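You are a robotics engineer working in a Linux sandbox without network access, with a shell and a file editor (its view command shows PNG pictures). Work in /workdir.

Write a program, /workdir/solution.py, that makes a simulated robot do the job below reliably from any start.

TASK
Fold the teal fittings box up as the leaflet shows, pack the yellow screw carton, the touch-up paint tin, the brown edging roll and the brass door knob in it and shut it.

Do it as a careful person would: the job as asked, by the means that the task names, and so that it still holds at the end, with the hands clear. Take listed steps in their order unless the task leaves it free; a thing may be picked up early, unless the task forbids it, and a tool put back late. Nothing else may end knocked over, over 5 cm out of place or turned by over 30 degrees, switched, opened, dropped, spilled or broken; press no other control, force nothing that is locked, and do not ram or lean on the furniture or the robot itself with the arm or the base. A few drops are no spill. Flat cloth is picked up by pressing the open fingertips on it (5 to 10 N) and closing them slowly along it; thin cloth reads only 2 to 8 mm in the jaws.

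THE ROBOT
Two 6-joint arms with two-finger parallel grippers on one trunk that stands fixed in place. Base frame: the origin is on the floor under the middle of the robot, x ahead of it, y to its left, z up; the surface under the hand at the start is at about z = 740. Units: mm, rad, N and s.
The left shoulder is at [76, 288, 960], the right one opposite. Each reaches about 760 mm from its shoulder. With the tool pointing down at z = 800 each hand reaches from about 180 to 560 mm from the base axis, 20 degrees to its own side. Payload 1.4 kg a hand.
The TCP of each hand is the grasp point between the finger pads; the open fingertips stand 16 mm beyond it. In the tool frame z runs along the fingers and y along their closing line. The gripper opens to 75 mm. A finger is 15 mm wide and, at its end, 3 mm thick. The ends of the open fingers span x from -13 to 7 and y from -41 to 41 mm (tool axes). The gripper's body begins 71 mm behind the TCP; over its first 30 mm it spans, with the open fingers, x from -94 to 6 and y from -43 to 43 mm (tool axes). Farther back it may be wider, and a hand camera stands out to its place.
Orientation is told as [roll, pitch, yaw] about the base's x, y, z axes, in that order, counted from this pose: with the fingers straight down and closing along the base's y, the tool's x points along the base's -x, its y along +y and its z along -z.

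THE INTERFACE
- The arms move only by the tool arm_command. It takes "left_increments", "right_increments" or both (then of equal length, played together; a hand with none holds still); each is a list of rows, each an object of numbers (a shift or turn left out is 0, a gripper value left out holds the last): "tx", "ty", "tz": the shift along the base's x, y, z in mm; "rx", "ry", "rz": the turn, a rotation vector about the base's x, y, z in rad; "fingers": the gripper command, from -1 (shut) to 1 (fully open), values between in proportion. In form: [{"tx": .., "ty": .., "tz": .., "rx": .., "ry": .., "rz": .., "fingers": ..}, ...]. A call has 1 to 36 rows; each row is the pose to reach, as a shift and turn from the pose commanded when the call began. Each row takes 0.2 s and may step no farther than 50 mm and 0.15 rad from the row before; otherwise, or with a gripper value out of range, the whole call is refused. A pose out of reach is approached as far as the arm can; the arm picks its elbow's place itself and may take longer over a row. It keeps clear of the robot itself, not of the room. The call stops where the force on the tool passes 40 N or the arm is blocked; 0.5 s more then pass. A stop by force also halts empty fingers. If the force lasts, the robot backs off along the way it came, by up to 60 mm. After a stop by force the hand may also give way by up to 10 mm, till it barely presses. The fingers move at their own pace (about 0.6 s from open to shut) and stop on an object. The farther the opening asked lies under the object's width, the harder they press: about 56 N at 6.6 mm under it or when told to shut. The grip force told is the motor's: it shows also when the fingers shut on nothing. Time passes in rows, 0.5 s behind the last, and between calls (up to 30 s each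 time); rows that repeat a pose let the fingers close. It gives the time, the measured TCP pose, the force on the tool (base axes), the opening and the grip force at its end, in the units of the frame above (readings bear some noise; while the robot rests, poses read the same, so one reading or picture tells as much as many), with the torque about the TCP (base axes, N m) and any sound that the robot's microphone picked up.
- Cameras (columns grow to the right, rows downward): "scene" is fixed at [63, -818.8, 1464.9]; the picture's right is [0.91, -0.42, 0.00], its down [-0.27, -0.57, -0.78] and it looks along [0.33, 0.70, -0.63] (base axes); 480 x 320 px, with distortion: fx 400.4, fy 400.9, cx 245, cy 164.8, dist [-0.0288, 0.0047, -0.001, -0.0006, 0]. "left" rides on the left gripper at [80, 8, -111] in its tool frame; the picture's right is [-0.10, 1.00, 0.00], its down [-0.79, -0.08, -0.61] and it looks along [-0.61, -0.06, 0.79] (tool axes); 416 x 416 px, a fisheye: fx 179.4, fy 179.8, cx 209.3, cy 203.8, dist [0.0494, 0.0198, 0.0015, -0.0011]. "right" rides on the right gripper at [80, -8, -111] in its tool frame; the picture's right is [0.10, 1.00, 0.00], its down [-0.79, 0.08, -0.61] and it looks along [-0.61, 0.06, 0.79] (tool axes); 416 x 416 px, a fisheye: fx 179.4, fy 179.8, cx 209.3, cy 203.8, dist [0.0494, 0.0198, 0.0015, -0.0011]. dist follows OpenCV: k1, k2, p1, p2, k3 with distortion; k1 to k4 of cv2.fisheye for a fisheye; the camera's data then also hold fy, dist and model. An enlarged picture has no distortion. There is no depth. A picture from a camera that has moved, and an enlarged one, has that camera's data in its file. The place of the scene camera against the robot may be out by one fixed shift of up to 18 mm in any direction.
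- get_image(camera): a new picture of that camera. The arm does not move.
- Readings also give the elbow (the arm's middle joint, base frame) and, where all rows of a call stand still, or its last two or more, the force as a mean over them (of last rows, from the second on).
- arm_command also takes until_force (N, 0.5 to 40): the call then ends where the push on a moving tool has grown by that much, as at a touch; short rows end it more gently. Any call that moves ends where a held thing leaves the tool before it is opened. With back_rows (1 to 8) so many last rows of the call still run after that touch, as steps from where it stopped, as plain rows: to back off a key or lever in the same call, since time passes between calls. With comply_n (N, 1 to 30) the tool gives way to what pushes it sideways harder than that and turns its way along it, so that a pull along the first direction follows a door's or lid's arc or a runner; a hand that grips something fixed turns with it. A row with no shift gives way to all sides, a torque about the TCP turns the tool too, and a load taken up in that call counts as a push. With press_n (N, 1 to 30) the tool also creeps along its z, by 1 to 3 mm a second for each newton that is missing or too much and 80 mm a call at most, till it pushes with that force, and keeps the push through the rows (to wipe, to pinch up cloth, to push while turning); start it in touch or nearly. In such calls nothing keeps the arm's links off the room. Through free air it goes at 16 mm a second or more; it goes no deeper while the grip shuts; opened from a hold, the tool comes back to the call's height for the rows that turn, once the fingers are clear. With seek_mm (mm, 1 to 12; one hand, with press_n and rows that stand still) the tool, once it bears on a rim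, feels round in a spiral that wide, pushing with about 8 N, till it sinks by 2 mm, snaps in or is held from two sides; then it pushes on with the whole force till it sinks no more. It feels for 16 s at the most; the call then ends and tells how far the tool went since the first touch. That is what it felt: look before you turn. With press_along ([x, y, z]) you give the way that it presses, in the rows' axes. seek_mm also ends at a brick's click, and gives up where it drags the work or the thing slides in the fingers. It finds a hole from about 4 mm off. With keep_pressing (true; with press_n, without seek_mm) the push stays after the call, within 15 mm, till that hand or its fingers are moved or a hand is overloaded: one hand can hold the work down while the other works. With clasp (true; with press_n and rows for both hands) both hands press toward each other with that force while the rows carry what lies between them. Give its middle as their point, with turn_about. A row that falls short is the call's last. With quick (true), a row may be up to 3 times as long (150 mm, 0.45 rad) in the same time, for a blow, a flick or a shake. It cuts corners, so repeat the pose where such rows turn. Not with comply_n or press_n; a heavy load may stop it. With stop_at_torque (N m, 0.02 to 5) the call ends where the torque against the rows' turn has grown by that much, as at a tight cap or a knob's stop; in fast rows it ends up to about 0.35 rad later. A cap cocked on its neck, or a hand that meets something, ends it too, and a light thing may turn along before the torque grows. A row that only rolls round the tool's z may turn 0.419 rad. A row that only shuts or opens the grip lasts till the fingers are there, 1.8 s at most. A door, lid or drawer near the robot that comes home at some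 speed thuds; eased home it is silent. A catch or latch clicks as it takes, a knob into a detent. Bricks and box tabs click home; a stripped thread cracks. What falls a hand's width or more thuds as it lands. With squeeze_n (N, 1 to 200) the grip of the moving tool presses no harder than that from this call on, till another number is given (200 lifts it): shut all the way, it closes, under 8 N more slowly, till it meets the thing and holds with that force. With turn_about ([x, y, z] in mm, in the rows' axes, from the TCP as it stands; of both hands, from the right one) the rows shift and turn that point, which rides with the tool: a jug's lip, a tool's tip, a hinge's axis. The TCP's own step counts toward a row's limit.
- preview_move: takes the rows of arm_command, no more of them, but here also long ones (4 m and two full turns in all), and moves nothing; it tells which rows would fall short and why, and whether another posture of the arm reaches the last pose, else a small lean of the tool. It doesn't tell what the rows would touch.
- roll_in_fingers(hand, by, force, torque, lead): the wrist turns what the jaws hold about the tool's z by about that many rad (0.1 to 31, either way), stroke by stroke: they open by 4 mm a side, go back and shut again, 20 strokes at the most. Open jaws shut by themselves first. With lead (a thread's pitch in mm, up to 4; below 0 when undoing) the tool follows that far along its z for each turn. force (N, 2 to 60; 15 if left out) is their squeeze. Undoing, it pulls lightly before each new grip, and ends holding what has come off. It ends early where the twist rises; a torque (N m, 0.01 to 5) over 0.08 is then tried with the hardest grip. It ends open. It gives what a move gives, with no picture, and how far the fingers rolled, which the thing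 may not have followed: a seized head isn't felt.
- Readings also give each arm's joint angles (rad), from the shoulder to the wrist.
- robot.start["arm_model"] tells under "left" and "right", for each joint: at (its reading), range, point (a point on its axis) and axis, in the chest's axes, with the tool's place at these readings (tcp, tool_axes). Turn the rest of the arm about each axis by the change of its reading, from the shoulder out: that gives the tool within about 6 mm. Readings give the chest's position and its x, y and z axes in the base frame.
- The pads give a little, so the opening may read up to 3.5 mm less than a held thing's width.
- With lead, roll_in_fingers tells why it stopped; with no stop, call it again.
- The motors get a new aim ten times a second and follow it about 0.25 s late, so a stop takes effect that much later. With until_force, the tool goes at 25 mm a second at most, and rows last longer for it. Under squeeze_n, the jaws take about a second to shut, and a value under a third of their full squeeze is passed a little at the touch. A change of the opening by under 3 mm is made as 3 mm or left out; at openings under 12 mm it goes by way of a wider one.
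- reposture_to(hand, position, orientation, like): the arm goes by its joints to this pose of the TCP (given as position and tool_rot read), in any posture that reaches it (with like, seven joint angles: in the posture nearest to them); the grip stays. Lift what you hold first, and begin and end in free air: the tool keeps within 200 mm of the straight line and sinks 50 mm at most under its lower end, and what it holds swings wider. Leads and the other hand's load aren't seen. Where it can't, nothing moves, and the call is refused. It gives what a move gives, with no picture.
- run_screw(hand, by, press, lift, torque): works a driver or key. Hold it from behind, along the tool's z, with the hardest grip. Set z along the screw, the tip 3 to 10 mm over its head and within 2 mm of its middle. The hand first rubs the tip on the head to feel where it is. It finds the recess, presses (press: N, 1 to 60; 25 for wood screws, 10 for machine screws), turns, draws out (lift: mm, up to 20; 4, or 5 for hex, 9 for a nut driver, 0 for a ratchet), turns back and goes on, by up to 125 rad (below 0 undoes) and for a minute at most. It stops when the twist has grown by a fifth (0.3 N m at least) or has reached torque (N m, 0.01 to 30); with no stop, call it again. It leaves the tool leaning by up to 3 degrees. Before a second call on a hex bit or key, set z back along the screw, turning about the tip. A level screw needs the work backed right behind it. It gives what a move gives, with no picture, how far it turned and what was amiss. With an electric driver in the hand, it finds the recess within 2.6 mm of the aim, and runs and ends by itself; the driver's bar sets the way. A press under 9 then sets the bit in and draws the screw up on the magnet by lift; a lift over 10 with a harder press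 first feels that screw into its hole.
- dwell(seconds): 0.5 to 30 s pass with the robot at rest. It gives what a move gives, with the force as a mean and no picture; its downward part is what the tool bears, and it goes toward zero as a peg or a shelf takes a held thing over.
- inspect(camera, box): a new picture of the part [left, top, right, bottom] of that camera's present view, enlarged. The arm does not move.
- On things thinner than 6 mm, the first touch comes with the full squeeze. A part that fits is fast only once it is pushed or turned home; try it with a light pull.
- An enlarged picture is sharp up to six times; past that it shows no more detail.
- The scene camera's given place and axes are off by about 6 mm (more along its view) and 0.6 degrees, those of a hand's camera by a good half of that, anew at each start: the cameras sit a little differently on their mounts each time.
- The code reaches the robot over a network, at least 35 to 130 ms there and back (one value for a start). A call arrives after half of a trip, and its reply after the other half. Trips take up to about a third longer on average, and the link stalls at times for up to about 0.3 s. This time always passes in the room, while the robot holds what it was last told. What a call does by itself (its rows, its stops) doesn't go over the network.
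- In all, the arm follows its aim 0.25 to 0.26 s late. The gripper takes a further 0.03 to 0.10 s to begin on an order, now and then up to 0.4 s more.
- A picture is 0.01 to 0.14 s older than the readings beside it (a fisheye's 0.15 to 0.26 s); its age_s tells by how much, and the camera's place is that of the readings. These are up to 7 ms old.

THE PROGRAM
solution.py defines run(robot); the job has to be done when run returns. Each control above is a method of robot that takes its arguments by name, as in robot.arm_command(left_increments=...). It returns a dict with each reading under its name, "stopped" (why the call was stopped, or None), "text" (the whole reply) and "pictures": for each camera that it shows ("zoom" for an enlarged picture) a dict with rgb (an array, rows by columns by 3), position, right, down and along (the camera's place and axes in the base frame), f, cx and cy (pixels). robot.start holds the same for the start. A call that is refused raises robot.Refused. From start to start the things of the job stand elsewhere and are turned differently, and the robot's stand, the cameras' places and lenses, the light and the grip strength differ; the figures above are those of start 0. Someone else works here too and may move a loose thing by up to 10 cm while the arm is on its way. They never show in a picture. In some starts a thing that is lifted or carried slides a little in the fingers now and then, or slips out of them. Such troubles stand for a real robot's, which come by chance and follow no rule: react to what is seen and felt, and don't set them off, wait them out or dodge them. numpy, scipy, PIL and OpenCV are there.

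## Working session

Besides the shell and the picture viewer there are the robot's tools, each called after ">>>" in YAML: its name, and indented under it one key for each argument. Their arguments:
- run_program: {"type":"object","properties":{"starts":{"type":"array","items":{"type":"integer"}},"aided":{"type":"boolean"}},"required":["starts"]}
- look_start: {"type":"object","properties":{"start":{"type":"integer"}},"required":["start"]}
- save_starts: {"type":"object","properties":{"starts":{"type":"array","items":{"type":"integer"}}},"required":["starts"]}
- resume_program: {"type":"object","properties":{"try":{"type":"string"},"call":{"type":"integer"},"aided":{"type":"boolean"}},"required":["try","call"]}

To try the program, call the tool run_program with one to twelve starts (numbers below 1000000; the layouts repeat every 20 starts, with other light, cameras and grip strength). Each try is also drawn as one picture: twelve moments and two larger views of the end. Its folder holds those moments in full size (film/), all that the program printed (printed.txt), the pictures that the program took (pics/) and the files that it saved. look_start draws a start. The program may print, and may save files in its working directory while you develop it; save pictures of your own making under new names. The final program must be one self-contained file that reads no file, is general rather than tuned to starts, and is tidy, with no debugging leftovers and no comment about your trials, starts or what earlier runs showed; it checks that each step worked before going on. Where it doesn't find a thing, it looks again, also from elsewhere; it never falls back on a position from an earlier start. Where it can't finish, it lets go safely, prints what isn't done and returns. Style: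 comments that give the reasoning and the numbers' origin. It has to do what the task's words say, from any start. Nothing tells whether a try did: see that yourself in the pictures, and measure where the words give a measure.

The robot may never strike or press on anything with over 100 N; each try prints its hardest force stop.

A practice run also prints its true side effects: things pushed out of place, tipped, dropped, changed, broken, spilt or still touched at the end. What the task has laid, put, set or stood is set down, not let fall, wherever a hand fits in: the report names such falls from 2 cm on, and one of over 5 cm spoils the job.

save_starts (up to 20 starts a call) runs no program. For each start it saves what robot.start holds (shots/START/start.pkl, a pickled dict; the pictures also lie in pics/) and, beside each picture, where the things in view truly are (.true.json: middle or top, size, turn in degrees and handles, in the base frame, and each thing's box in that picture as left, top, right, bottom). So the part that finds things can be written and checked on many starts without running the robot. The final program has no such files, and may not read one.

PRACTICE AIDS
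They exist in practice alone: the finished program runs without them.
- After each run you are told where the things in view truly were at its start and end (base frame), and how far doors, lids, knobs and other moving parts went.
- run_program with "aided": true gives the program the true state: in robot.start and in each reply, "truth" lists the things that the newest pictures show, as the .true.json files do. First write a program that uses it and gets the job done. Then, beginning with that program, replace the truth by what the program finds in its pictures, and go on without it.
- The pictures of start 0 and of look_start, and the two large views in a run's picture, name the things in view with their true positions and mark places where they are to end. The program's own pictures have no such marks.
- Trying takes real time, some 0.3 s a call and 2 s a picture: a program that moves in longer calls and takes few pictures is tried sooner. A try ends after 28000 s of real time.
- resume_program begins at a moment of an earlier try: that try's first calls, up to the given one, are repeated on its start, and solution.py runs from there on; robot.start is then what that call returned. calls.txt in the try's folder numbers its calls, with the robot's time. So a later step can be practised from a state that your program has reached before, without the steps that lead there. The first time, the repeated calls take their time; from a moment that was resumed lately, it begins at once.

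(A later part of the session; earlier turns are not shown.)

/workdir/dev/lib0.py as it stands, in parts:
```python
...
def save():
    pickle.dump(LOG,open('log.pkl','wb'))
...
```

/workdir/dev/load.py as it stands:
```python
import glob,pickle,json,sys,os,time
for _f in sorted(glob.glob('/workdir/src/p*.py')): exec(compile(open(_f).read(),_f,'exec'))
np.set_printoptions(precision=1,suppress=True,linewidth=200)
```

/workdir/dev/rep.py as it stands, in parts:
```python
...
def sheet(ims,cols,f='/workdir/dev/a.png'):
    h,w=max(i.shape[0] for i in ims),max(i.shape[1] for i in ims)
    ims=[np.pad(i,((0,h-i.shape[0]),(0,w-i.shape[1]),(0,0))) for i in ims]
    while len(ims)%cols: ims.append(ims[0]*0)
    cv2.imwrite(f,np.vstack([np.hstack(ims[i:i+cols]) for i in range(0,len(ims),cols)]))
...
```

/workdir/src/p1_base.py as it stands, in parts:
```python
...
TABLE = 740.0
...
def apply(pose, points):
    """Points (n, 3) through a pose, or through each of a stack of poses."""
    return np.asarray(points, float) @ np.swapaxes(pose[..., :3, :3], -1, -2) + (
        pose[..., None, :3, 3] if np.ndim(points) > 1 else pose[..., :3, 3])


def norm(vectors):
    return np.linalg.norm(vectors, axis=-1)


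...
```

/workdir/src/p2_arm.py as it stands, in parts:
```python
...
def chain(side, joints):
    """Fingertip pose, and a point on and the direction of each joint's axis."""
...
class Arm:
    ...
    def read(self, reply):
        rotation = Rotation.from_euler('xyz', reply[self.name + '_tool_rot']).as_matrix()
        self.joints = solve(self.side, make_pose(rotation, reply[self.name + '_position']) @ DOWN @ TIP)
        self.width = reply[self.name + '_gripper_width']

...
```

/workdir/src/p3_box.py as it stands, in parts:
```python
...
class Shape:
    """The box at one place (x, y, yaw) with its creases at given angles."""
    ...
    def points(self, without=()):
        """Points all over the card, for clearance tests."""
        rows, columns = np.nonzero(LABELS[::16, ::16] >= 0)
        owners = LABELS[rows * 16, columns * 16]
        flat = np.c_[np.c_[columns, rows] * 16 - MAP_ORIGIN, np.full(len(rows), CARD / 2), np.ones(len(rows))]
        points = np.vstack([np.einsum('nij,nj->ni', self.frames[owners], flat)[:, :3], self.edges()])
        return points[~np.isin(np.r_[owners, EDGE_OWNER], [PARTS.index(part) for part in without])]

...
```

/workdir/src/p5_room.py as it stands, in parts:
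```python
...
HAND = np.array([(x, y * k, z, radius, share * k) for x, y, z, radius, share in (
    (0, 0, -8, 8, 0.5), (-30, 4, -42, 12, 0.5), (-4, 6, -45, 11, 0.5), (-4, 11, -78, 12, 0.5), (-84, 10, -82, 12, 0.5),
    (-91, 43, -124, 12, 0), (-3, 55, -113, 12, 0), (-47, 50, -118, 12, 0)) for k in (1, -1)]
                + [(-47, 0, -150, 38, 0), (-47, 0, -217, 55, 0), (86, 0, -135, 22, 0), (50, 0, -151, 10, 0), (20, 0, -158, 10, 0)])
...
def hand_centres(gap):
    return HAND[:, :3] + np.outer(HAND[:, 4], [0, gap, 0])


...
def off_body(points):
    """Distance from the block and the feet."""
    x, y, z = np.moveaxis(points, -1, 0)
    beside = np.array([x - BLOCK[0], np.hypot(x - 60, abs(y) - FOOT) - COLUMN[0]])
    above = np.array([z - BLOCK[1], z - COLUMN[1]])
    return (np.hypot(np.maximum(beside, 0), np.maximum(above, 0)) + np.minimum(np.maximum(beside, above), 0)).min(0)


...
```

View /workdir/runs/059_start1/film.png

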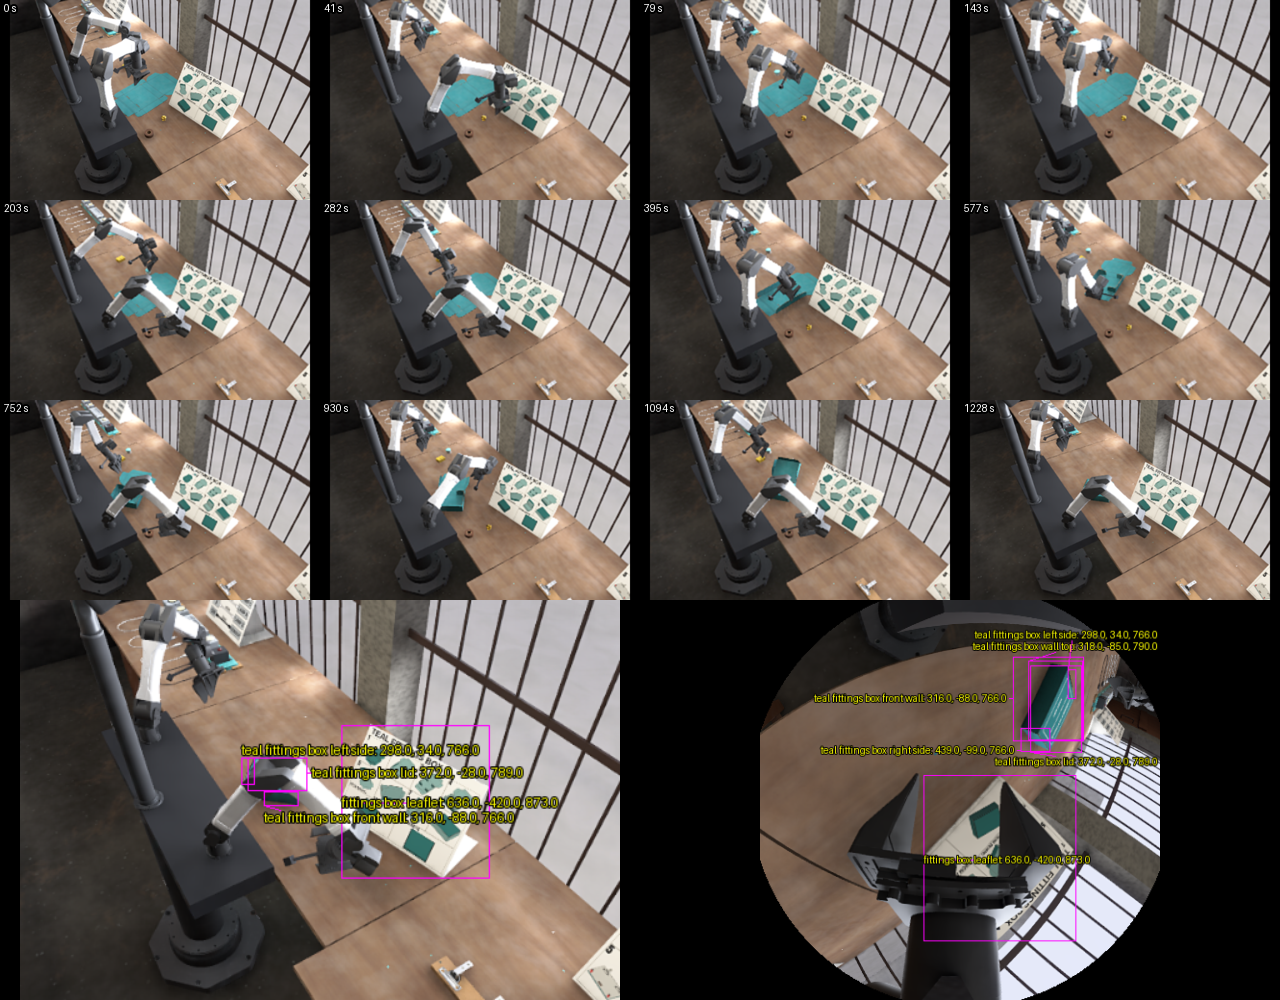

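```bash
cd /workdir; awk '$1>=55 && $1<=112' runs/059_start1/full.txt | grep -v 'travel<travel<rest' | cut -c1-140
```

```text
55 see look<survey<<lambda> OK 435,11 at 378,-63,13 by 0,0,-0 err 9,14,2
55 -- moving the screw carton aside 101.0
56 travel<travel<pick l 130,343,74 lag -3,-2,-2 F 1,-1,0 w65.9 
57 pinpoint sighting<locate<pick 430,301,28 off 1,0 0.86
58 pick<park<stepped l 131,343,41 lag -2,-2,-1 F 0,-1,2 w65.9 
59 settle<pick<park l 130,342,40 lag -0,0,-0 F 5,-2,-1 w65.9 
60 pick<park<stepped l 131,343,9 lag -2,0,-3 F 1,-1,1 w65.9 
61 pick<park<stepped l 131,344,9 lag -2,2,-4 F -1,-1,3 w41.8 
62 park<stepped l 144,442,18 lag -6,-0,-5 F -2,0,0 w41.8 
63 settle<put<park l 143,442,17 lag -2,0,-3 F 1,-0,-2 w41.8 
64 settle<put<park l 142,445,17 lag 1,-0,-0 F 1,-0,-2 w41.8 
65 put<park<stepped l 143,442,9 lag -0,1,-1 F 0,-0,1 w41.8 
66 put<park<stepped l 143,443,79 lag 3,0,2 F 3,-0,-2 w74.7 
67 pinpoint sighting<locate<park 422,403,16 off 2,3 0.88
67 -- moving the paint tin aside 120.9
68 travel<travel<pick l 129,214,74 lag -1,-2,-4 F 1,2,0 w65.8 
69 pinpoint sighting<locate<pick 486,164,0 off 29,-10 0.91
69 TROUBLE moving the paint tin aside it has been moved
70 release_all<recover l 117,215,103 lag 1,-0,-0 F 7,-4,-2 w74.7 
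74 travel<travel<find_box l 60,-15,172 lag -1,-3,-2 F -3,5,-2 w74.7 
78 travel<travel<find_box r 67,7,172 lag -2,-1,-1 F -7,-4,-2 w75.0 
80 see find_box<recover OK 725,10 at 378,-63,13 by -0,-0,0 err 9,14,2
80 -- moving the paint tin aside 147.3
81 travel<travel<pick l 156,197,74 lag -1,-1,-0 F -3,2,1 w65.8 
82 pinpoint sighting<locate<pick 516,154,0 off 30,-10 0.19
82 TROUBLE moving the paint tin aside it is not where it should be
83 release_all<recover l 144,198,108 lag 0,0,-2 F 1,-1,0 w74.7 
87 travel<travel<find_box l 60,-15,172 lag -1,-2,0 F -4,5,-2 w74.7 
91 travel<travel<find_box r 67,6,172 lag -3,0,-4 F 1,-1,0 w75.0 
93 see find_box<recover OK 720,9 at 378,-63,13 by 0,-0,-0 err 9,14,2
93 -- moving the paint tin aside 174.7
94 travel<travel<tour l 28,294,190 lag -1,-3,-2 F 3,-2,2 w74.7 
96 travel<travel<tour l 107,194,160 lag 0,0,-0 F -4,3,-1 w74.7 
98 travel<travel<tour l 181,290,160 lag -1,-1,-0 F 3,-1,1 w74.7 
100 travel<travel<tour l 113,307,160 lag -1,1,-3 F -3,1,-1 w74.7 
102 travel<travel<tour l 128,467,160 lag -1,0,-2 F -4,-1,-2 w74.7 
104 -- moving the paint tin aside 195.2
105 travel<travel<pick l 199,173,74 lag -3,-1,-3 F -1,1,1 w65.8 
106 pinpoint sighting<locate<pick 536,149,0 off 2,-1 0.79
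107 pick<park<stepped l 201,172,41 lag -3,-1,-2 F -2,1,-0 w65.8 
108 settle<pick<park l 200,168,41 lag -2,1,-3 F -2,0,-0 w65.8 
109 settle<pick<park l 201,172,40 lag 1,0,-0 F 4,-3,-2 w65.8 
110 pick<park<stepped l 201,172,9 lag -0,1,-2 F -1,0,1 w65.8 
111 pick<park<stepped l 201,172,9 lag -1,2,-4 F -1,0,2 w40.3 
112 park<stepped l 255,478,19 lag -2,3,-4 F -8,-1,-0 w40.3 
```

```bash
cd /workdir; awk '($1>=280 && $1<=362)' runs/059_start1/full.txt | grep -v 'travel<travel<rest' | grep -v find_box | cut -c1-130
```

```text
280 crease<fold_ear<stepped r 75,-61,30 lag -2,-3,-0 F -6,-3,1 w1.9 rbe87.9
281 let_go<crease<fold_ear r 75,-76,88 lag -0,-1,-3 F -2,-1,-3 w75.0 rbe87.1
284 see look<fold_ear<stepped OK 396,15 at 413,-2,-7 by -0,-1,-0 err 6,16,2 rbe 87/87.1
284 -- locking the front wall 538.5
286 let_go<travel<hover l -15,103,84 lag -1,0,-1 F 4,-1,-3 w74.9 
287 travel<travel<hover l -10,100,64 lag -1,0,-3 F -4,1,1 w39.8 
288 see glance<hover<take_hold OK 101,0 at 413,-4,-7 by 0,-1,-0 err 5,14,2
289 take_hold<bring<curl_front l -0,98,27 lag -1,-0,-1 F -1,-0,2 w39.8 
290 grip_card<take_hold<bring l -0,98,27 lag -1,-0,-1 F -2,-0,1 w1.9 
291 bring<curl_front<form_front l -26,108,27 lag -1,-0,-1 F -6,4,0 w1.9 
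294 see look<bring<curl_front OK 465,34 at 457,31,37 by -3,1,-1 err 4,18,2
295 travel<travel<hover r -187,-20,66 lag -3,2,-2 F 0,-1,3 w40.0 
296 see glance<hover<curl_front OK 182,0 at 458,31,37 by 1,-1,0 err 4,18,2
297 curl_front<form_front<stepped l 4,97,39 lag 0,-0,-1 F -2,4,-0 w1.9 fw0.1 wt-0.0 iw-0.0
298 curl_front<form_front<stepped r -147,-20,38 lag -1,-1,-1 F -2,1,-3 w40.0 fw0.1 wt-0.0 iw-0.0
299 curl_front<form_front<stepped l -1,97,26 lag 4,2,-1 F 1,0,0 w1.9 fw10.8 wt10.7 iw13.9
299 curl_front<form_front<stepped r -144,-20,39 lag -5,-1,-5 F -1,1,0 w8.0 fw10.8 wt10.7 iw13.9
299 !! curl_front<form_front<stepped ['stopped in row 5 (right hand): the held thing left the tool; the comma']
299 ['stopped in row 5 (right hand): the held thing left the tool; the commanded pose is now the measured one']
299 TROUBLE locking the front wall stopped in row 5 (right hand): the held thing left the tool; the commanded pose is now the meas
300 release_all<recover l -6,101,59 lag -1,1,-1 F 1,-3,-3 w22.1 fw6.1 wt9.4 iw14.3
301 release_all<recover r -162,-39,62 lag 1,1,2 F 4,2,-5 w27.0 fw0.5 wt4.9 iw8.6
314 -- locking the front wall 601.7
315 travel<travel<hover l -10,99,65 lag -1,-0,1 F 0,-1,2 w40.0 
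316 see glance<hover<take_hold OK 132,0 at 479,42,38 by 4,1,-0 err 6,19,2 iw 22/8.6*
317 take_hold<hold_side<curl_front l -0,98,27 lag -4,5,-3 F -1,1,1 w40.0 
318 grip_card<take_hold<hold_side l -0,98,27 lag -2,3,-3 F -0,0,2 w1.9 
319 travel<travel<hover r -180,-20,76 lag 3,0,2 F 3,-2,-1 w39.8 
320 see glance<hover<curl_front OK 135,0 at 475,41,37 by -4,-1,-0 err 3,16,2 iw 22/8.5*
321 curl_front<form_front<stepped l 8,96,39 lag 0,-0,-1 F -3,3,1 w1.9 fw0.4 wt4.9 iw8.5
322 curl_front<form_front<stepped r -140,-20,47 lag -1,-0,0 F -1,-1,-3 w39.8 fw0.4 wt4.9 iw8.5
323 curl_front<form_front<stepped l 3,96,27 lag -1,1,-0 F 3,-4,-2 w1.9 fw9.4 wt10.6 iw15.7
323 curl_front<form_front<stepped r -144,-20,39 lag -6,2,-6 F 0,1,2 w7.0 fw9.4 wt10.6 iw15.7
324 grip_card<crease<curl_front r -144,-20,39 lag -1,1,-2 F 0,1,1 w1.9 fw6.6 wt17.5 iw26.8
325 crease<curl_front<form_front r -100,-20,75 lag -7,0,-0 F -12,1,0 w1.9 fw42.0 wt21.8 iw33.7
327 crease<curl_front<form_front r -142,-20,48 lag -2,2,-3 F 1,-1,4 w1.9 fw19.8 wt8.6 iw15.3
328 let_go<crease<curl_front r -186,-20,89 lag 1,-0,2 F 4,-1,-3 w75.0 fw19.8 wt8.6 iw15.2
331 see look<curl_front<form_front OK 366,43 at 478,44,38 by 3,3,1 err 3,19,2 fw 23/19.8 wt 16/8.6 iw 29/15.2*
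331 -- locking the front wall 637.4
333 let_go<travel<hover l -15,99,84 lag 0,2,-1 F 1,1,-4 w74.7 
334 travel<travel<hover l 35,25,28 lag -1,1,-1 F 0,-0,2 w0.0 
335 see glance<hover<press OK 135,2 at 476,43,38 by -2,-1,0 err 2,18,2
336 press<lock_front<form_front l 36,26,11 lag -0,0,-0 F 0,1,2 w0.0 
337 press<lock_front<form_front l 35,25,3 lag -1,3,-2 F -3,5,16 w0.0 
338 travel<travel<hover l 35,25,3 lag -0,3,-2 F -2,4,16 w0.0 
338 travel<travel<hover r -191,-75,81 lag 0,-1,1 F 2,-2,-1 w0.0 
339 see glance<hover<roll_front OK 184,7 at 478,44,38 by 1,1,0 err 4,19,2
340 roll_front<lock_front<form_front l 34,25,3 lag -0,3,-2 F -1,4,16 w0.0 
340 roll_front<lock_front<form_front r -178,-61,45 lag -2,-1,-2 F -0,-2,3 w0.0 
341 roll_front<lock_front<form_front l 34,25,3 lag -0,3,-2 F -0,4,16 w0.0 fw90.7 wt50.3 iw40.6
341 roll_front<lock_front<form_front r -66,-64,61 lag 3,-1,-2 F -3,1,3 w49.8 fw90.7 wt50.3 iw40.6
342 roll_front<lock_front<form_front l 34,25,3 lag -0,3,-2 F -0,3,16 w0.0 fw90.8 wt60.5 iw39.7
342 roll_front<lock_front<form_front r -65,-66,50 lag 4,1,3 F 1,0,6 w46.7 fw90.8 wt60.5 iw39.7
343 roll_front<lock_front<form_front l 34,25,3 lag -0,3,-2 F -0,3,15 w0.0 fw90.7 wt63.5 iw47.2
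343 roll_front<lock_front<form_front r -65,-66,48 lag 3,1,0 F -3,2,6 w46.7 fw90.7 wt63.5 iw47.2
344 roll_front<lock_front<form_front l 34,25,3 lag -0,3,-2 F -0,3,16 w0.0 fw89.5 wt74.8 iw55.7
344 roll_front<lock_front<form_front r -65,-66,42 lag 0,1,-6 F -2,1,6 w46.7 fw89.5 wt74.8 iw55.7
345 roll_front<lock_front<form_front l 34,25,3 lag -0,3,-2 F -1,4,16 w0.0 fw87.5 wt87.4 iw55.2
345 roll_front<lock_front<form_front r -65,-66,30 lag 7,-1,-18 F 5,0,2 w40.0 fw87.5 wt87.4 iw55.2
346 roll_front<lock_front<form_front l 34,25,3 lag 0,3,-2 F -2,3,17 w0.0 fw89.2 wt72.5 iw99.7
346 roll_front<lock_front<form_front r -70,-66,11 lag 4,-1,-3 F 2,-2,2 w15.4 fw89.2 wt72.5 iw99.7
347 roll_front<lock_front<form_front l 34,25,3 lag 0,3,-2 F -2,3,16 w0.0 fw89.9 wt70.6 iw109.5
347 roll_front<lock_front<form_front r -73,-66,11 lag 3,-1,-3 F 4,0,-3 w8.8 fw89.9 wt70.6 iw109.5
348 lock_front<form_front<stepped l 34,25,3 lag 0,3,-2 F 1,3,16 w0.0 fw89.9 wt70.6 iw109.5
348 lock_front<form_front<stepped r -72,-66,11 lag 2,-1,-3 F 0,1,-3 w8.8 fw89.9 wt70.6 iw109.5
349 lift_off<lock_front<form_front l 34,28,71 lag 1,1,-2 F -1,-1,-2 w0.0 fw89.9 wt71.3 iw108.9
350 travel<travel<hover l -71,68,79 lag -1,4,-0 F 2,-3,-1 w0.0 fw89.9 wt71.4 iw108.8
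351 see glance<hover<press OK 73,2 at 478,42,38 by 1,-1,0 err 3,18,2 wt 55/71.4* iw 122/108.8*
352 press<lock_front<form_front l -71,68,62 lag 0,1,1 F 1,-0,2 w0.0 fw89.9 wt71.4 iw108.8
353 press<lock_front<form_front l -71,68,54 lag -1,8,-6 F 0,0,26 w0.0 fw89.9 wt71.8 iw108.4
354 lock_front<form_front<stepped l -71,68,54 lag -0,7,-8 F -0,2,24 w0.0 fw90.1 wt88.6 iw90.6
354 lock_front<form_front<stepped r -72,-65,11 lag 1,-1,-3 F -1,1,-1 w14.7 fw90.1 wt88.6 iw90.6
354 !! lock_front<form_front<stepped ['heard: click, click']
354 ['heard: click, click']
355 lock_front<form_front<stepped l -71,68,54 lag -0,7,-8 F 0,2,25 w0.0 fw90.2 wt89.2 iw89.9
355 lock_front<form_front<stepped r -72,-65,81 lag 1,-2,-2 F -1,0,-3 w29.8 fw90.2 wt89.2 iw89.9
356 lift_off<lock_front<form_front l -71,75,116 lag -1,1,-1 F 1,1,-2 w0.0 fw89.4 wt89.3 iw89.9
359 see look<lock_front<form_front OK 476,1 at 477,42,38 by -1,0,-0 err 2,18,2
359 -- folding the left wing in 684.5
361 travel<travel<hover r -18,-100,61 lag 3,-0,2 F -0,0,1 w39.8 
362 see glance<hover<take_hold OK 160,0 at 477,42,39 by -0,-1,0 err 2,18,3
```

```bash
cd /workdir; awk '($1>=440 && $1<=480)' runs/059_start1/full.txt | grep -v 'travel<travel<rest' | cut -c1-130; grep -e ' -- ' runs/059_start1/full.txt | awk '{printf "%s:%s%s %s; ", $1,$4,$5=="" ? "" : $5,$NF}' | cut -c1-1800
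```

```text
440 prise<raise_panel<stepped r 205,-102,64 lag 0,1,0 F -10,5,-0 w73.4 rw10.1
443 see look<raise_panel<stepped OK 532,1 at 298,-117,46 by 2,-3,-0 err 10,11,3 rw 11/10.1
443 -- folding the right wing in 848.2
444 travel<travel<hover r 205,-102,49 lag 2,-0,-1 F -2,2,2 w73.4 
445 see glance<hover<prise OK 94,0 at 297,-115,45 by -1,2,-0 err 9,13,2
446 prise<raise_panel<stepped r 205,-104,15 lag -2,2,-5 F -5,2,2 w73.4 
447 settle<prise<raise_panel r 205,-101,13 lag -1,-0,-1 F -3,0,-2 w73.4 
448 prise<raise_panel<stepped r 205,-101,3 lag -2,-1,-0 F 2,1,16 w73.3 rw10.1
449 prise<raise_panel<stepped r 205,-98,3 lag -3,-5,-2 F -1,-2,17 w65.0 rw10.0
450 prise<raise_panel<stepped r 205,-95,11 lag -3,-4,-3 F -3,-3,18 w61.6 rw31.7
451 prise<raise_panel<stepped r 205,-92,16 lag -3,-5,-3 F -3,-3,17 w53.9 rw50.8
452 prise<raise_panel<stepped r 205,-102,64 lag 3,0,2 F 4,-1,1 w75.0 rw21.5
455 see look<raise_panel<stepped OK 521,1 at 297,-116,46 by -0,-2,1 err 9,12,2 rw 23/21.5
455 -- folding the right wing in 863.0
456 travel<travel<hover r -9,-100,64 lag 1,-2,0 F 1,0,2 w40.0 
457 see glance<hover<take_hold OK 122,0 at 297,-117,46 by 0,-1,0 err 9,11,2
458 take_hold<bring<raise_panel r 0,-98,27 lag -2,-0,-3 F 1,-1,2 w40.0 
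459 grip_card<take_hold<bring r 0,-98,27 lag -2,1,-4 F -1,-0,2 w1.9 
460 bring<raise_panel<stepped r 18,-49,27 lag 17,-17,5 F -3,-2,1 w1.9 
463 see look<bring<raise_panel OK 414,38 at 292,-82,60 by 32,8,0 err 11,14,3
464 let_go<travel<hover r -35,-78,85 lag 0,0,-1 F 1,1,-5 w74.9 
465 travel<travel<hover r 205,-128,46 lag 2,-2,2 F 3,-2,1 w26.2 
466 see glance<hover<fold NO 12,72 at 292,-91,59 by 0,-9,-1 err 19,1,3
466 TROUBLE folding the right wing in the box has moved
467 release_all<recover r 205,-131,84 lag -2,0,-4 F -2,2,-1 w46.2 
471 travel<travel<find_box l 43,-16,172 lag -3,-0,0 F -1,-2,0 w74.9 
475 travel<travel<find_box r 67,-4,172 lag 0,4,-2 F 3,-1,-1 w74.6 
477 see find_box<recover OK 838,0 at 281,-83,58 by -11,-1,-2 err 8,9,2
477 -- folding the right wing in 909.2
478 travel<travel<hover r 221,-128,45 lag -0,-2,3 F -0,-1,2 w26.2 
479 see glance<hover<fold OK 73,2 at 282,-80,58 by 1,3,-1 err 9,12,2
480 fold<raise_panel<stepped r 222,-127,15 lag -3,-0,-0 F -6,4,4 w26.1 
0:thebox None; 55:thescrew 101.0; 67:thepaint 120.9; 80:thepaint 147.3; 93:thepaint 174.7; 104:thepaint 195.2; 117:thedoor 217.8; 131:theleft 240.6; 142:theleft 258.3; 153:theleft 272.3; 165:theleft 288.4; 179:theright 323.3; 190:theright 338.2; 201:theright 351.9; 213:theright 367.4; 226:theleft 394.7; 241:theleft 430.9; 252:theright 460.1; 273:theright 509.9; 284:thefront 538.5; 314:thefront 601.7; 331:thefront 637.4; 359:theleft 684.5; 382:theleft 731.1; 395:theleft 747.7; 407:theleft 763.6; 431:theright 832.9; 443:theright 848.2; 455:theright 863.0; 477:theright 909.2; 489:theright 926.5; 502:theflap 969.0; 515:theflap 989.4; 526:theflap 1002.5; 538:theflap 1017.5; 550:theback 1043.8; 570:thescrew 1083.1; 584:thepaint 1110.1; 598:theedging 1133.2; 610:thedoor 1158.7; 623:thelid 1179.4; 
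```

```bash
cd /workdir; grep -n '^46[0-5]\|^ *46[0-5]' runs/059_start1/calls.txt | cut -c1-200; python3 - <<'EOF'
import pickle,numpy as np
np.set_printoptions(precision=3,suppress=True,linewidth=200)
exec(open('dev/load.py').read())
JL=pickle.load(open('runs/059_start1/jl.pkl','rb'))
for r in JL:
    if 459<=r[0]<=465:
        print(r[0],r[1],r[2],'rows',r[9]); print(' meas',r[4],chain(r[2],r[4])[0][:3,3].round()); print(' want',r[5],chain(r[2],r[5])[0][:3,3].round()); print(' cmd ',r[6])
        if r[0]==460:
            p=chain(r[2],r[5])[0]; c=apply(p,hand_centres(2)); print((off_body(c)-HAND[:,3]).round()); print(c.round()[np.argmin(off_body(c)-HAND[:,3])])
            p=chain(r[2],r[4])[0]; c=apply(p,hand_centres(2)); print((off_body(c)-HAND[:,3]).round())
# large lags anywhere
for r in JL:
    lag=chain(r[2],r[4])[0][:3,3]-chain(r[2],r[5])[0][:3,3]
    if norm(lag)>9: print(r[0],r[1],r[2],lag.round(),r[8].round())
EOF
```

```text
460:460 880.2 s arm_command
461:461 880.3 s get_image
462:462 880.4 s get_image
463:463 880.5 s inspect
464:464 882.6 s arm_command
465:465 885.4 s arm_command
459 grip_card<take_hold<bring -1 rows 5
 meas [ 0.3  0.5  2.1 -2.7  0.1  0.4] [ 351. -206.  759.]
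 want [ 0.3  0.4  2.1 -2.7  0.1  0.4] [ 353. -205.  763.]
 cmd  [ 0.3  0.5  2.1 -2.7  0.1  0.4]
460 bring<raise_panel<stepped -1 rows 9
 meas [ 0.4  0.4  2.1 -2.7  0.1  0.5] [ 358. -160.  768.]
 want [ 0.5  0.4  2.1 -2.7  0.1  0.5] [ 333. -160.  764.]
 cmd  [ 0.5  0.5  2.1 -2.7  0.1  0.5]
[164. 166. 173. 181. 157. 168. 150. 170. 197. 215. 179. 246. 115. 203. 146. 225. 165. 174.  98. 135. 155.]
[ 278. -253.  883.]
[188. 189. 193. 201. 178. 189. 168. 188. 214. 232. 192. 261. 130. 219. 160. 241. 177. 181. 113. 148. 167.]
464 let_go<travel<hover -1 rows 6
 meas [ 0.4  0.3  2.1 -2.5  0.1  0.5] [ 329. -175.  823.]
 want [ 0.4  0.3  2.1 -2.5  0.1  0.5] [ 329. -176.  823.]
 cmd  [ 0.4  0.2  2.1 -2.5  0.2  0.5]
465 travel<travel<hover -1 rows 10
 meas [ 0.4  1.3  0.7 -2.2  0.9  0.2] [506.   7. 781.]
 want [ 0.4  1.3  0.7 -2.2  0.9  0.2] [503.   7. 779.]
 cmd  [ 0.4  1.3  0.7 -2.2  0.9  0.2]
345 roll_front<lock_front<form_front -1 [  6.   3. -19.] [ 0.  0. -9.]
353 press<lock_front<form_front 1 [-5.  6. -7.] [  0.   0. -24.]
420 fold<raise_panel<stepped -1 [-3. -4. -8.] [0. 0. 0.]
460 bring<raise_panel<stepped -1 [24.  0.  4.] [0. 0. 0.]
484 crease<fold<raise_panel -1 [3. 9. 6.] [0. 0. 0.]
```

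```bash
cd /workdir; ls runs/059_start1/pics | head -3; cat > dev/sheet.py <<'EOF'
import sys,pickle,glob,numpy as np
from PIL import Image,ImageDraw
run=glob.glob(f'/workdir/runs/{sys.argv[1]}_*')[0] if len(sys.argv[1])==3 else '/workdir/runs/'+sys.argv[1]
T,P=pickle.load(open(run+'/tracks.pkl','rb'))
ims=[]
for n in map(int,sys.argv[2:]):
    im=Image.fromarray(np.asarray(P[n][0]['rgb'],np.uint8)); im=im.resize((int(im.width*416/im.height),416)); ImageDraw.Draw(im).text((3,3),str(n),fill='yellow'); ims.append(im)
W=Image.new('RGB',(sum(i.width for i in ims),416)); x=0
for i in ims: W.paste(i,(x,0)); x+=i.width
W.save('/workdir/pics/sheet.png')
EOF
python3 dev/sheet.py 059 461 462 463
```

```text
000_left.json
000_left.png
000_right.json
```

View /workdir/pics/sheet.png

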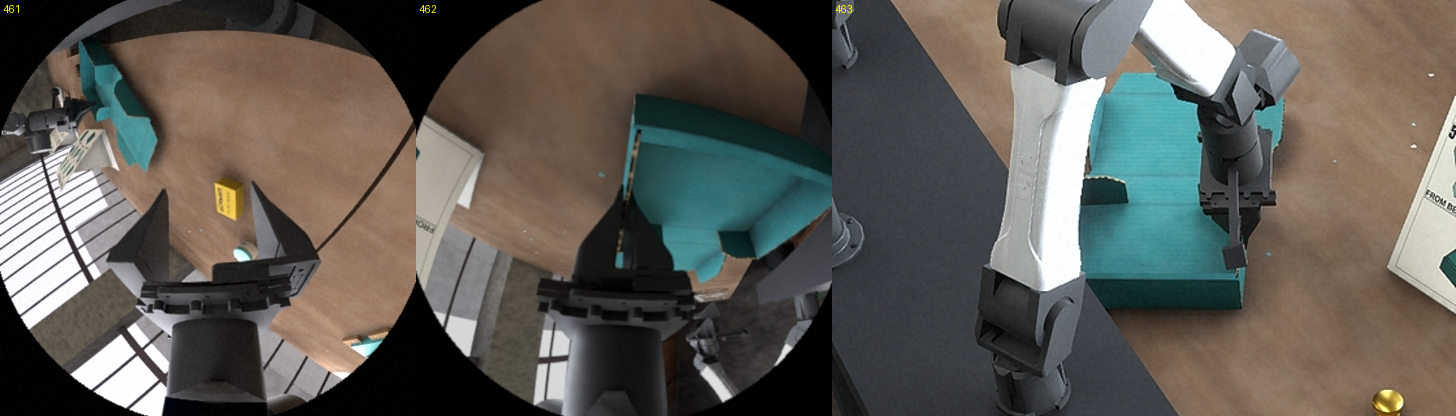

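```bash
cd /workdir; python3 - <<'EOF'
import pickle,numpy as np,glob
exec(open('dev/load.py').read())
for run in ('050','059','047','048','049','046','044'):
    try: T,P=pickle.load(open(glob.glob(f'runs/{run}_*/tracks.pkl')[0],'rb'))
    except Exception as e: print(run,e); continue
    rows=[]
    for t in T:
        if np.isnan(t['tplace'][0]): continue
        ang={p:(0 if np.isnan(a) else a) for p,a in t['truth'].items()}
        pts=Shape(t['tplace'],ang).points()
        hi=pts[pts[:,2]>TABLE+40]
        lo=pts[pts[:,2]<TABLE+10]
        rows.append((hi[:,0].min() if len(hi) else 999,t['n'],hi[hi[:,0].argmin()].round() if len(hi) else None,lo[:,0].min().round()))
    rows.sort(key=lambda r:r[0]); print(run,[r[1:] for r in rows[:3]], 'lowest flat',min(r[3] for r in rows))
EOF
grep 'bring<' runs/050_start0/full.txt | grep -v 'see\|take_hold' | cut -c1-110; grep -n "preview" dev/*.py | head -5
```

```text
050 [(572, array([127., -88., 787.]), np.float64(127.0)), (583, array([127., -89., 787.]), np.float64(127.0)), (585, array([127., -89., 787.]), np.float64(127.0))] lowest flat 127.0
059 [(550, array([143., -82., 787.]), np.float64(144.0)), (553, array([143., -82., 787.]), np.float64(144.0)), (538, array([145., -86., 787.]), np.float64(146.0))] lowest flat 144.0
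047 [(470, array([274.,   6., 798.]), np.float64(322.0)), (475, array([274.,   6., 798.]), np.float64(322.0))] lowest flat 322.0
048 [(470, array([274.,   6., 798.]), np.float64(322.0)), (475, array([274.,   6., 798.]), np.float64(322.0)), (503, array([315.,  37., 786.]), np.float64(330.0))] lowest flat 322.0
049 [(570, array([127., -88., 787.]), np.float64(127.0)), (572, array([127., -88., 787.]), np.float64(127.0)), (555, array([128., -90., 787.]), np.float64(128.0))] lowest flat 127.0
046 [(470, array([274.,   6., 798.]), np.float64(322.0)), (475, array([274.,   6., 798.]), np.float64(322.0))] lowest flat 322.0
044 [(434, array([273., -17., 787.]), np.float64(168.0)), (470, array([274.,   6., 798.]), np.float64(322.0)), (466, array([275.,   7., 798.]), np.float64(323.0))] lowest flat 168.0
639 bring<raise_panel<stepped r 71,3,27 lag -1,2,-2 F -3,-1,1 w2.1 
742 bring<pack<stepped r 95,-177,27 lag -3,2,-1 F -5,2,-0 w2.1 
dev/e7.py:10:        t=g.r.preview_move(left_increments=[row('left',p) for p in P],right_increments=[row('right',pr) for p in P])['text']; g.n+=1
dev/probe1.py:18:        try: t=robot.preview_move(left_increments=rows)['text']
```

```bash
cd /workdir; python3 - <<'EOF'
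import pickle,numpy as np,glob
exec(open('dev/load.py').read())
np.set_printoptions(precision=3,suppress=True,linewidth=200)
T,P=pickle.load(open('runs/059_start1/tracks.pkl','rb'))
print(P[462][2], P[462][0].keys(), P[462][0].get('age_s'))
JL=pickle.load(open('runs/059_start1/jl.pkl','rb'))
for r in JL:
    if r[0] in(459,460,464): print(r[0],'q0',r[3],'\n meas',r[4],'\n want',r[5],'\n cmd ',r[6])
print([ (k,v['centre']) for k,v in P[462][3].items() if k in('teal fittings box','fittings box leaflet')])
print([(k,v.get('centre')) for k,v in P[463][3].items() if 'box' not in k and 'now' not in v])
EOF
sed -n 455,467p runs/059_start1/calls.txt
```

```text
(-1, array([ 0.443,  0.439,  2.114, -2.742,  0.109,  0.508]), array([ 1.   ,  0.807, -1.   ,  1.   ,  1.   ,  1.   ])) dict_keys(['position', 'right', 'down', 'along', 'f', 'cx', 'cy', 'fy', 'dist', 'model', 'age_s', 'rgb']) 0.228
459 q0 [ 0.294  0.45   2.139 -2.714  0.121  0.4  ] 
 meas [ 0.298  0.454  2.141 -2.716  0.116  0.399] 
 want [ 0.298  0.441  2.139 -2.712  0.119  0.4  ] 
 cmd  [ 0.302  0.457  2.148 -2.724  0.11   0.392]
460 q0 [ 0.298  0.454  2.141 -2.716  0.116  0.399] 
 meas [ 0.443  0.439  2.114 -2.742  0.109  0.508] 
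 want [ 0.455  0.44   2.133 -2.692  0.14   0.486] 
 cmd  [ 0.459  0.453  2.124 -2.681  0.149  0.494]
464 q0 [ 0.443  0.439  2.114 -2.742  0.109  0.508] 
 meas [ 0.418  0.265  2.096 -2.481  0.146  0.516] 
 want [ 0.416  0.264  2.094 -2.477  0.147  0.519] 
 cmd  [ 0.412  0.248  2.085 -2.465  0.156  0.527]
[('teal fittings box', [281.0, -96.0, 752.0]), ('fittings box leaflet', [636.0, -420.0, 873.0])]
[('yellow screw carton', [432.0, 382.0, 752.0]), ('inside', None), ('touch-up paint tin', [535.0, 448.0, 755.0]), ('brown edging roll', [255.0, -393.0, 751.0]), ('brass door knob', [380.0, -416.0, 753.0])]
455 863.4 s inspect
456 874.3 s arm_command
457 874.4 s get_image
458 875.9 s arm_command
459 877.7 s arm_command
460 880.2 s arm_command
461 880.3 s get_image
462 880.4 s get_image
463 880.5 s inspect
464 882.6 s arm_command
465 885.4 s arm_command
466 885.5 s get_image
467 887.4 s arm_command
```

```bash
cd /workdir; python3 - <<'EOF'
import pickle,numpy as np,glob
T,P=pickle.load(open('runs/059_start1/tracks.pkl','rb'))
for n in sorted(P):
    tr=P[n][3]
    if 'teal fittings box' in tr and (tr['teal fittings box']['centre'][2]>742 or n in(457,466)): print(n,{k[:14]:v['centre'] for k,v in tr.items() if k in('teal fittings box','left side','right side','front wall','lid','flap')})
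print(P[462][3]['teal fittings box'])
EOF
```

```text
329 {'teal fittings ': [475.0, 25.0, 743.0], 'left side': [417.0, 104.0, 769.0], 'front wall': [394.0, -33.0, 751.0], 'right side': [532.0, -55.0, 766.0], 'lid': [633.0, 138.0, 742.0], 'flap': [652.0, -24.0, 741.0]}
330 {'teal fittings ': [475.0, 25.0, 743.0], 'left side': [417.0, 104.0, 769.0], 'front wall': [394.0, -33.0, 751.0], 'right side': [532.0, -55.0, 766.0], 'lid': [633.0, 138.0, 742.0], 'flap': [652.0, -24.0, 741.0]}
331 {'teal fittings ': [475.0, 25.0, 743.0], 'left side': [417.0, 104.0, 769.0], 'front wall': [394.0, -33.0, 751.0], 'right side': [532.0, -55.0, 766.0], 'lid': [633.0, 138.0, 742.0], 'flap': [652.0, -24.0, 741.0]}
366 {'teal fittings ': [283.0, -42.0, 745.0], 'left side': [218.0, 29.0, 772.0], 'front wall': [227.0, -94.0, 769.0], 'right side': [349.0, -113.0, 766.0], 'lid': [633.0, 140.0, 742.0], 'flap': [652.0, -24.0, 741.0]}
367 {'teal fittings ': [283.0, -42.0, 745.0], 'left side': [218.0, 29.0, 772.0], 'front wall': [227.0, -94.0, 769.0], 'right side': [349.0, -113.0, 766.0], 'lid': [633.0, 140.0, 742.0], 'flap': [652.0, -24.0, 741.0]}
368 {'teal fittings ': [283.0, -42.0, 745.0], 'left side': [218.0, 29.0, 772.0], 'front wall': [227.0, -94.0, 769.0], 'right side': [349.0, -113.0, 766.0], 'lid': [633.0, 140.0, 742.0], 'flap': [652.0, -24.0, 741.0]}
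414 {'teal fittings ': [283.0, -129.0, 748.0], 'left side': [219.0, -58.0, 774.0], 'front wall': [226.0, -181.0, 772.0], 'right side': [348.0, -202.0, 770.0], 'lid': [428.0, 87.0, 741.0], 'flap': [495.0, 149.0, 742.0]}
415 {'teal fittings ': [283.0, -129.0, 748.0], 'left side': [219.0, -58.0, 774.0], 'front wall': [226.0, -181.0, 772.0], 'right side': [348.0, -202.0, 770.0], 'lid': [428.0, 87.0, 741.0], 'flap': [495.0, 149.0, 742.0]}
416 {'teal fittings ': [283.0, -129.0, 748.0], 'left side': [219.0, -58.0, 774.0], 'front wall': [226.0, -181.0, 772.0], 'right side': [348.0, -202.0, 770.0], 'lid': [428.0, 87.0, 741.0], 'flap': [495.0, 149.0, 742.0]}
457 {'teal fittings ': [288.0, -128.0, 742.0], 'left side': [221.0, -58.0, 766.0], 'front wall': [232.0, -181.0, 766.0], 'right side': [354.0, -198.0, 766.0], 'lid': [430.0, 7.0, 741.0], 'flap': [495.0, 70.0, 742.0]}
461 {'teal fittings ': [281.0, -96.0, 752.0], 'left side': [198.0, -46.0, 776.0], 'front wall': [239.0, -162.0, 772.0], 'right side': [361.0, -149.0, 776.0], 'lid': [430.0, 7.0, 741.0], 'flap': [495.0, 70.0, 742.0]}
462 {'teal fittings ': [281.0, -96.0, 752.0], 'left side': [198.0, -46.0, 776.0], 'front wall': [239.0, -162.0, 772.0], 'right side': [361.0, -149.0, 776.0], 'lid': [430.0, 7.0, 741.0], 'flap': [495.0, 70.0, 742.0]}
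463 {'teal fittings ': [281.0, -96.0, 752.0], 'left side': [198.0, -46.0, 776.0], 'front wall': [239.0, -162.0, 772.0], 'right side': [361.0, -149.0, 776.0], 'lid': [430.0, 7.0, 741.0], 'flap': [495.0, 70.0, 742.0]}
466 {'teal fittings ': [273.0, -92.0, 741.0], 'left side': [193.0, -38.0, 766.0], 'front wall': [230.0, -156.0, 766.0], 'right side': [352.0, -146.0, 766.0], 'lid': [384.0, 70.0, 741.0], 'flap': [435.0, 145.0, 742.0]}
557 {'teal fittings ': [380.0, -26.0, 744.0], 'left side': [315.0, 46.0, 770.0], 'front wall': [323.0, -78.0, 768.0], 'right side': [445.0, -98.0, 766.0], 'lid': [386.0, 77.0, 741.0], 'flap': [430.0, 135.0, 761.0]}
558 {'teal fittings ': [380.0, -26.0, 744.0], 'left side': [315.0, 46.0, 770.0], 'front wall': [323.0, -78.0, 768.0], 'right side': [445.0, -98.0, 766.0], 'lid': [386.0, 77.0, 741.0], 'flap': [430.0, 135.0, 761.0]}
559 {'teal fittings ': [380.0, -26.0, 744.0], 'left side': [315.0, 46.0, 770.0], 'front wall': [323.0, -78.0, 768.0], 'right side': [445.0, -98.0, 766.0], 'lid': [386.0, 77.0, 741.0], 'flap': [430.0, 135.0, 761.0]}
561 {'teal fittings ': [380.0, -26.0, 744.0], 'left side': [315.0, 46.0, 770.0], 'front wall': [323.0, -78.0, 768.0], 'right side': [445.0, -98.0, 766.0], 'lid': [525.0, 106.0, 744.0], 'flap': [579.0, 154.0, 763.0]}
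568 {'teal fittings ': [378.0, -26.0, 744.0], 'left side': [315.0, 46.0, 770.0], 'front wall': [322.0, -79.0, 769.0], 'right side': [444.0, -98.0, 766.0], 'lid': [511.0, 95.0, 805.0], 'flap': [550.0, 129.0, 859.0]}
569 {'teal fittings ': [378.0, -26.0, 744.0], 'left side': [315.0, 46.0, 770.0], 'front wall': [322.0, -79.0, 769.0], 'right side': [444.0, -98.0, 766.0], 'lid': [511.0, 95.0, 805.0], 'flap': [550.0, 129.0, 859.0]}
570 {'teal fittings ': [378.0, -26.0, 744.0], 'left side': [315.0, 46.0, 770.0], 'front wall': [322.0, -79.0, 769.0], 'right side': [444.0, -98.0, 766.0], 'lid': [511.0, 95.0, 805.0], 'flap': [550.0, 129.0, 859.0]}
{'name': 'teal fittings box', 'centre': [281.0, -96.0, 752.0], 'size': [193.0, 153.0, 3.0], 'yaw': -33.0, 'tilt': 3, 'foot_top_z': [746.0, 758.0]}
```

```bash
cd /workdir; for d in runs/039_*; do echo $d $(grep -i -m2 'err' $d/printed.txt | cut -c1-120); done; cat dev/rep.py | head -30; cat dev/dry2.py | head -80
```

```text
runs/039_start0
runs/039_start12
runs/039_start14
runs/039_start15
runs/039_start16
runs/039_start17
runs/039_start2
runs/039_start3
runs/039_start7
runs/039_start8
exec(open('/workdir/dev/load.py').read())
def views_of(run):
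    st,LOG=pickle.load(open(f'/workdir/runs/{run}/log.pkl','rb')); out=[]; T={}; last=st
    for t in st.get('truth',[]): T[t['name']]=t
    for e in LOG:
        r=e['r']
        if 'left_position' in r: last=r
        for t in r.get('truth',[]): T[t['name']]=t
        for cam,p in r.get('pictures',{}).items():
            a=None
            if cam in('left','right'):
                a=Arm(1 if cam=='left' else -1); a.read(last); a.sense=e['sense'][a.side]
            v=View(p,white_balance(st['pictures'][cam.replace('zoom','scene')]),a); v.truth=dict(T); v.n=e['n']; out.append(v)
    return st,out
def trueplace(T):
    b=T['teal fittings box']; return np.array([*b['centre'][:2],(b['yaw']+270)%360-180])
def draw(v,shape,scale=2):
    im=cv2.resize(np.clip(v.rgb[...,::-1]*1.2,0,255).astype(np.uint8),None,fx=scale,fy=scale,interpolation=cv2.INTER_CUBIC)
    P,ac,px,line,ow=v.expect_edges(shape)
    for p,l in zip(v.project(P),line):
        if abs(p).max()<3000: cv2.circle(im,tuple(int(x) for x in (p+.5)*scale),1,(255,0,255) if l else (0,0,255),-1)
    return im
def sheet(ims,cols,f='/workdir/dev/a.png'):
    h,w=max(i.shape[0] for i in ims),max(i.shape[1] for i in ims)
    ims=[np.pad(i,((0,h-i.shape[0]),(0,w-i.shape[1]),(0,0))) for i in ims]
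    while len(ims)%cols: ims.append(ims[0]*0)
    cv2.imwrite(f,np.vstack([np.hstack(ims[i:i+cols]) for i in range(0,len(ims),cols)]))
def calibrate(V,verbose=False):
    arms={s:Arm(s) for s in(1,-1)}; E=Eyes(arms)
    first=V[:2]; E.aim(first); E.expect_place(E.search(first,np.arange(-180,180,6)),35)
"""dry run of the real program on logged rooms, ideal robot and perception"""
exec(open('dev/rep.py').read()); exec(open('dev/fake.py').read())
D=pickle.load(open('/tmp/D.pkl','rb'))
VERB=len(sys.argv)>1
class Dry(Job):
    def survey(s):
        V,E=D[s.run]; H=[v for i,v in enumerate(V[:24]) if i%12<5]
        for a in s.arms.values(): s.motion.get_in_step(a)
        s.eyes.expect_place(E.box.place,1); s.room.chart(H,E.box); s.room.charted=True
        for a in s.arms.values(): s.rest(a)
        return H
    def look(s,slack=8): s.loose=NONE_LOOSE; s.pics+=3
    def find_box(s): pass
    def picture(s,arm): s.pics+=1; return None
    def sighting(s,name,view,near): return 2,np.array(near,float)
    def glance(s,arm): s.pics+=1
    def grip_card(s,arm,pose): s.move(arm,s.way(pose,0),step=5,hold=4)
    def choose(s,ch,place=None,beside=None,things=None):
        o,r=Job.choose(s,ch,place,beside,things)
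        if place is None: s.rat.append((round(r),s.what[-20:],o.choice))
        return o,r
    def bring(s,*a,**k):
        p=s.box.place.copy(); Job.bring(s,*a,**k)
        if norm(p-s.box.place)>1: s.moves.append(s.what.replace('folding the ','')[:12]+str(s.box.place.round().astype(int).tolist()))
    def until(s,what,*a): s.what=what; Job.until(s,what,*a)
def watch(tr,gaps):
    j=J[0]; B={k:balls(k,tr[k],40) for k in tr}
    for k in tr:
        if any(sys._getframe(i).f_code.co_name in('prise','press','lift_off') for i in range(4,8)) or not j.room.charted or norm(tr[k][0,:3,3]-tr[k][-1,:3,3])<1e-6: continue
        c=j.room.clearance(k,tr[k],30).min()
        if c<-8: j.warn.append((j.what[-16:],k,'room',round(c)))
        g=gap_between(B[k][0][:,6:],B[k][1][6:],j.box.points(moved_by(j.loose.creases) if j.loose else ()),0).min()
        if g<-2:
            P=j.box.points(moved_by(j.loose.creases) if j.loose else ()); d=norm(B[k][0][:,6:,None]-P)-B[k][1][6:,None]; a,b,c=np.unravel_index(d.argmin(),d.shape)
            j.warn.append((j.what[-16:],k,'card',round(g),f'{sys._getframe(4).f_code.co_name}/{sys._getframe(7).f_code.co_name} row {a}/{len(d)} ball {b+6} at {apply(np.linalg.inv(j.box.pose),P[c]).round()}'))
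    g=gap_between(B[1][0],B[1][1],*B[-1][:2]).min()
    if g<3: j.warn.append((j.what[-16:],'arms',round(g)))
_call=Motion.call
def call(s,name,**kw):
    r=_call(s,name,**kw); j=J[0]
    for a in s.arms.values():
        if a.gap==0 and kw.get('squeeze_n')==25 and a.name+'_increments' in kw: a.fw=[t.width for n,t in THINGS.items() if n in j.what][0]
        if a.gap==0 and kw.get('squeeze_n')==13: a.fw=60
        if a.gap==0 and kw.get('squeeze_n')==18: a.fw=13
        if a.gap>0: a.fw=None
        if getattr(a,'fw',None): a.width=a.fw
    if 'locking' in j.what: s.clicks+=1
    return r
Motion.call=call; Eyes.admit=lambda s,v:None
_pin=pinpoint
def pinpoint(mark,view,near,floor=0): return _pin(mark,view,near,floor) if view else (np.array(near,float),1)
for run in ['039_start'+a for a in sys.argv[1:]] or D:
    st=pickle.load(open(f'runs/{run}/log.pkl','rb'))[0]; r=Fake(st); j=Dry(r); J=[j]; j.run=run; j.rat=[]; j.moves=[]; j.warn=[]; j.pics=0; j.what=''; r.watch=watch; t0=time.time()
    j.eyes.state[17:]=0; j.eyes.publish(); FRICTION[:]=0
    try:
        for s in j.steps(): j.until(*s)
    except GiveUp as e: print('GIVEUP',e)
    print(run[4:],'calls',r.n,'pics',j.pics,'t',round(r.s['t']),'cpu',round(time.time()-t0),*j.moves)
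    print('   low',[x for x in j.rat if x[0]<(12 if VERB else 3)]); print('   warn',*sorted(set(j.warn),key=str)[:6],sep='\n     ')
    if VERB: print(j.room.things)
```

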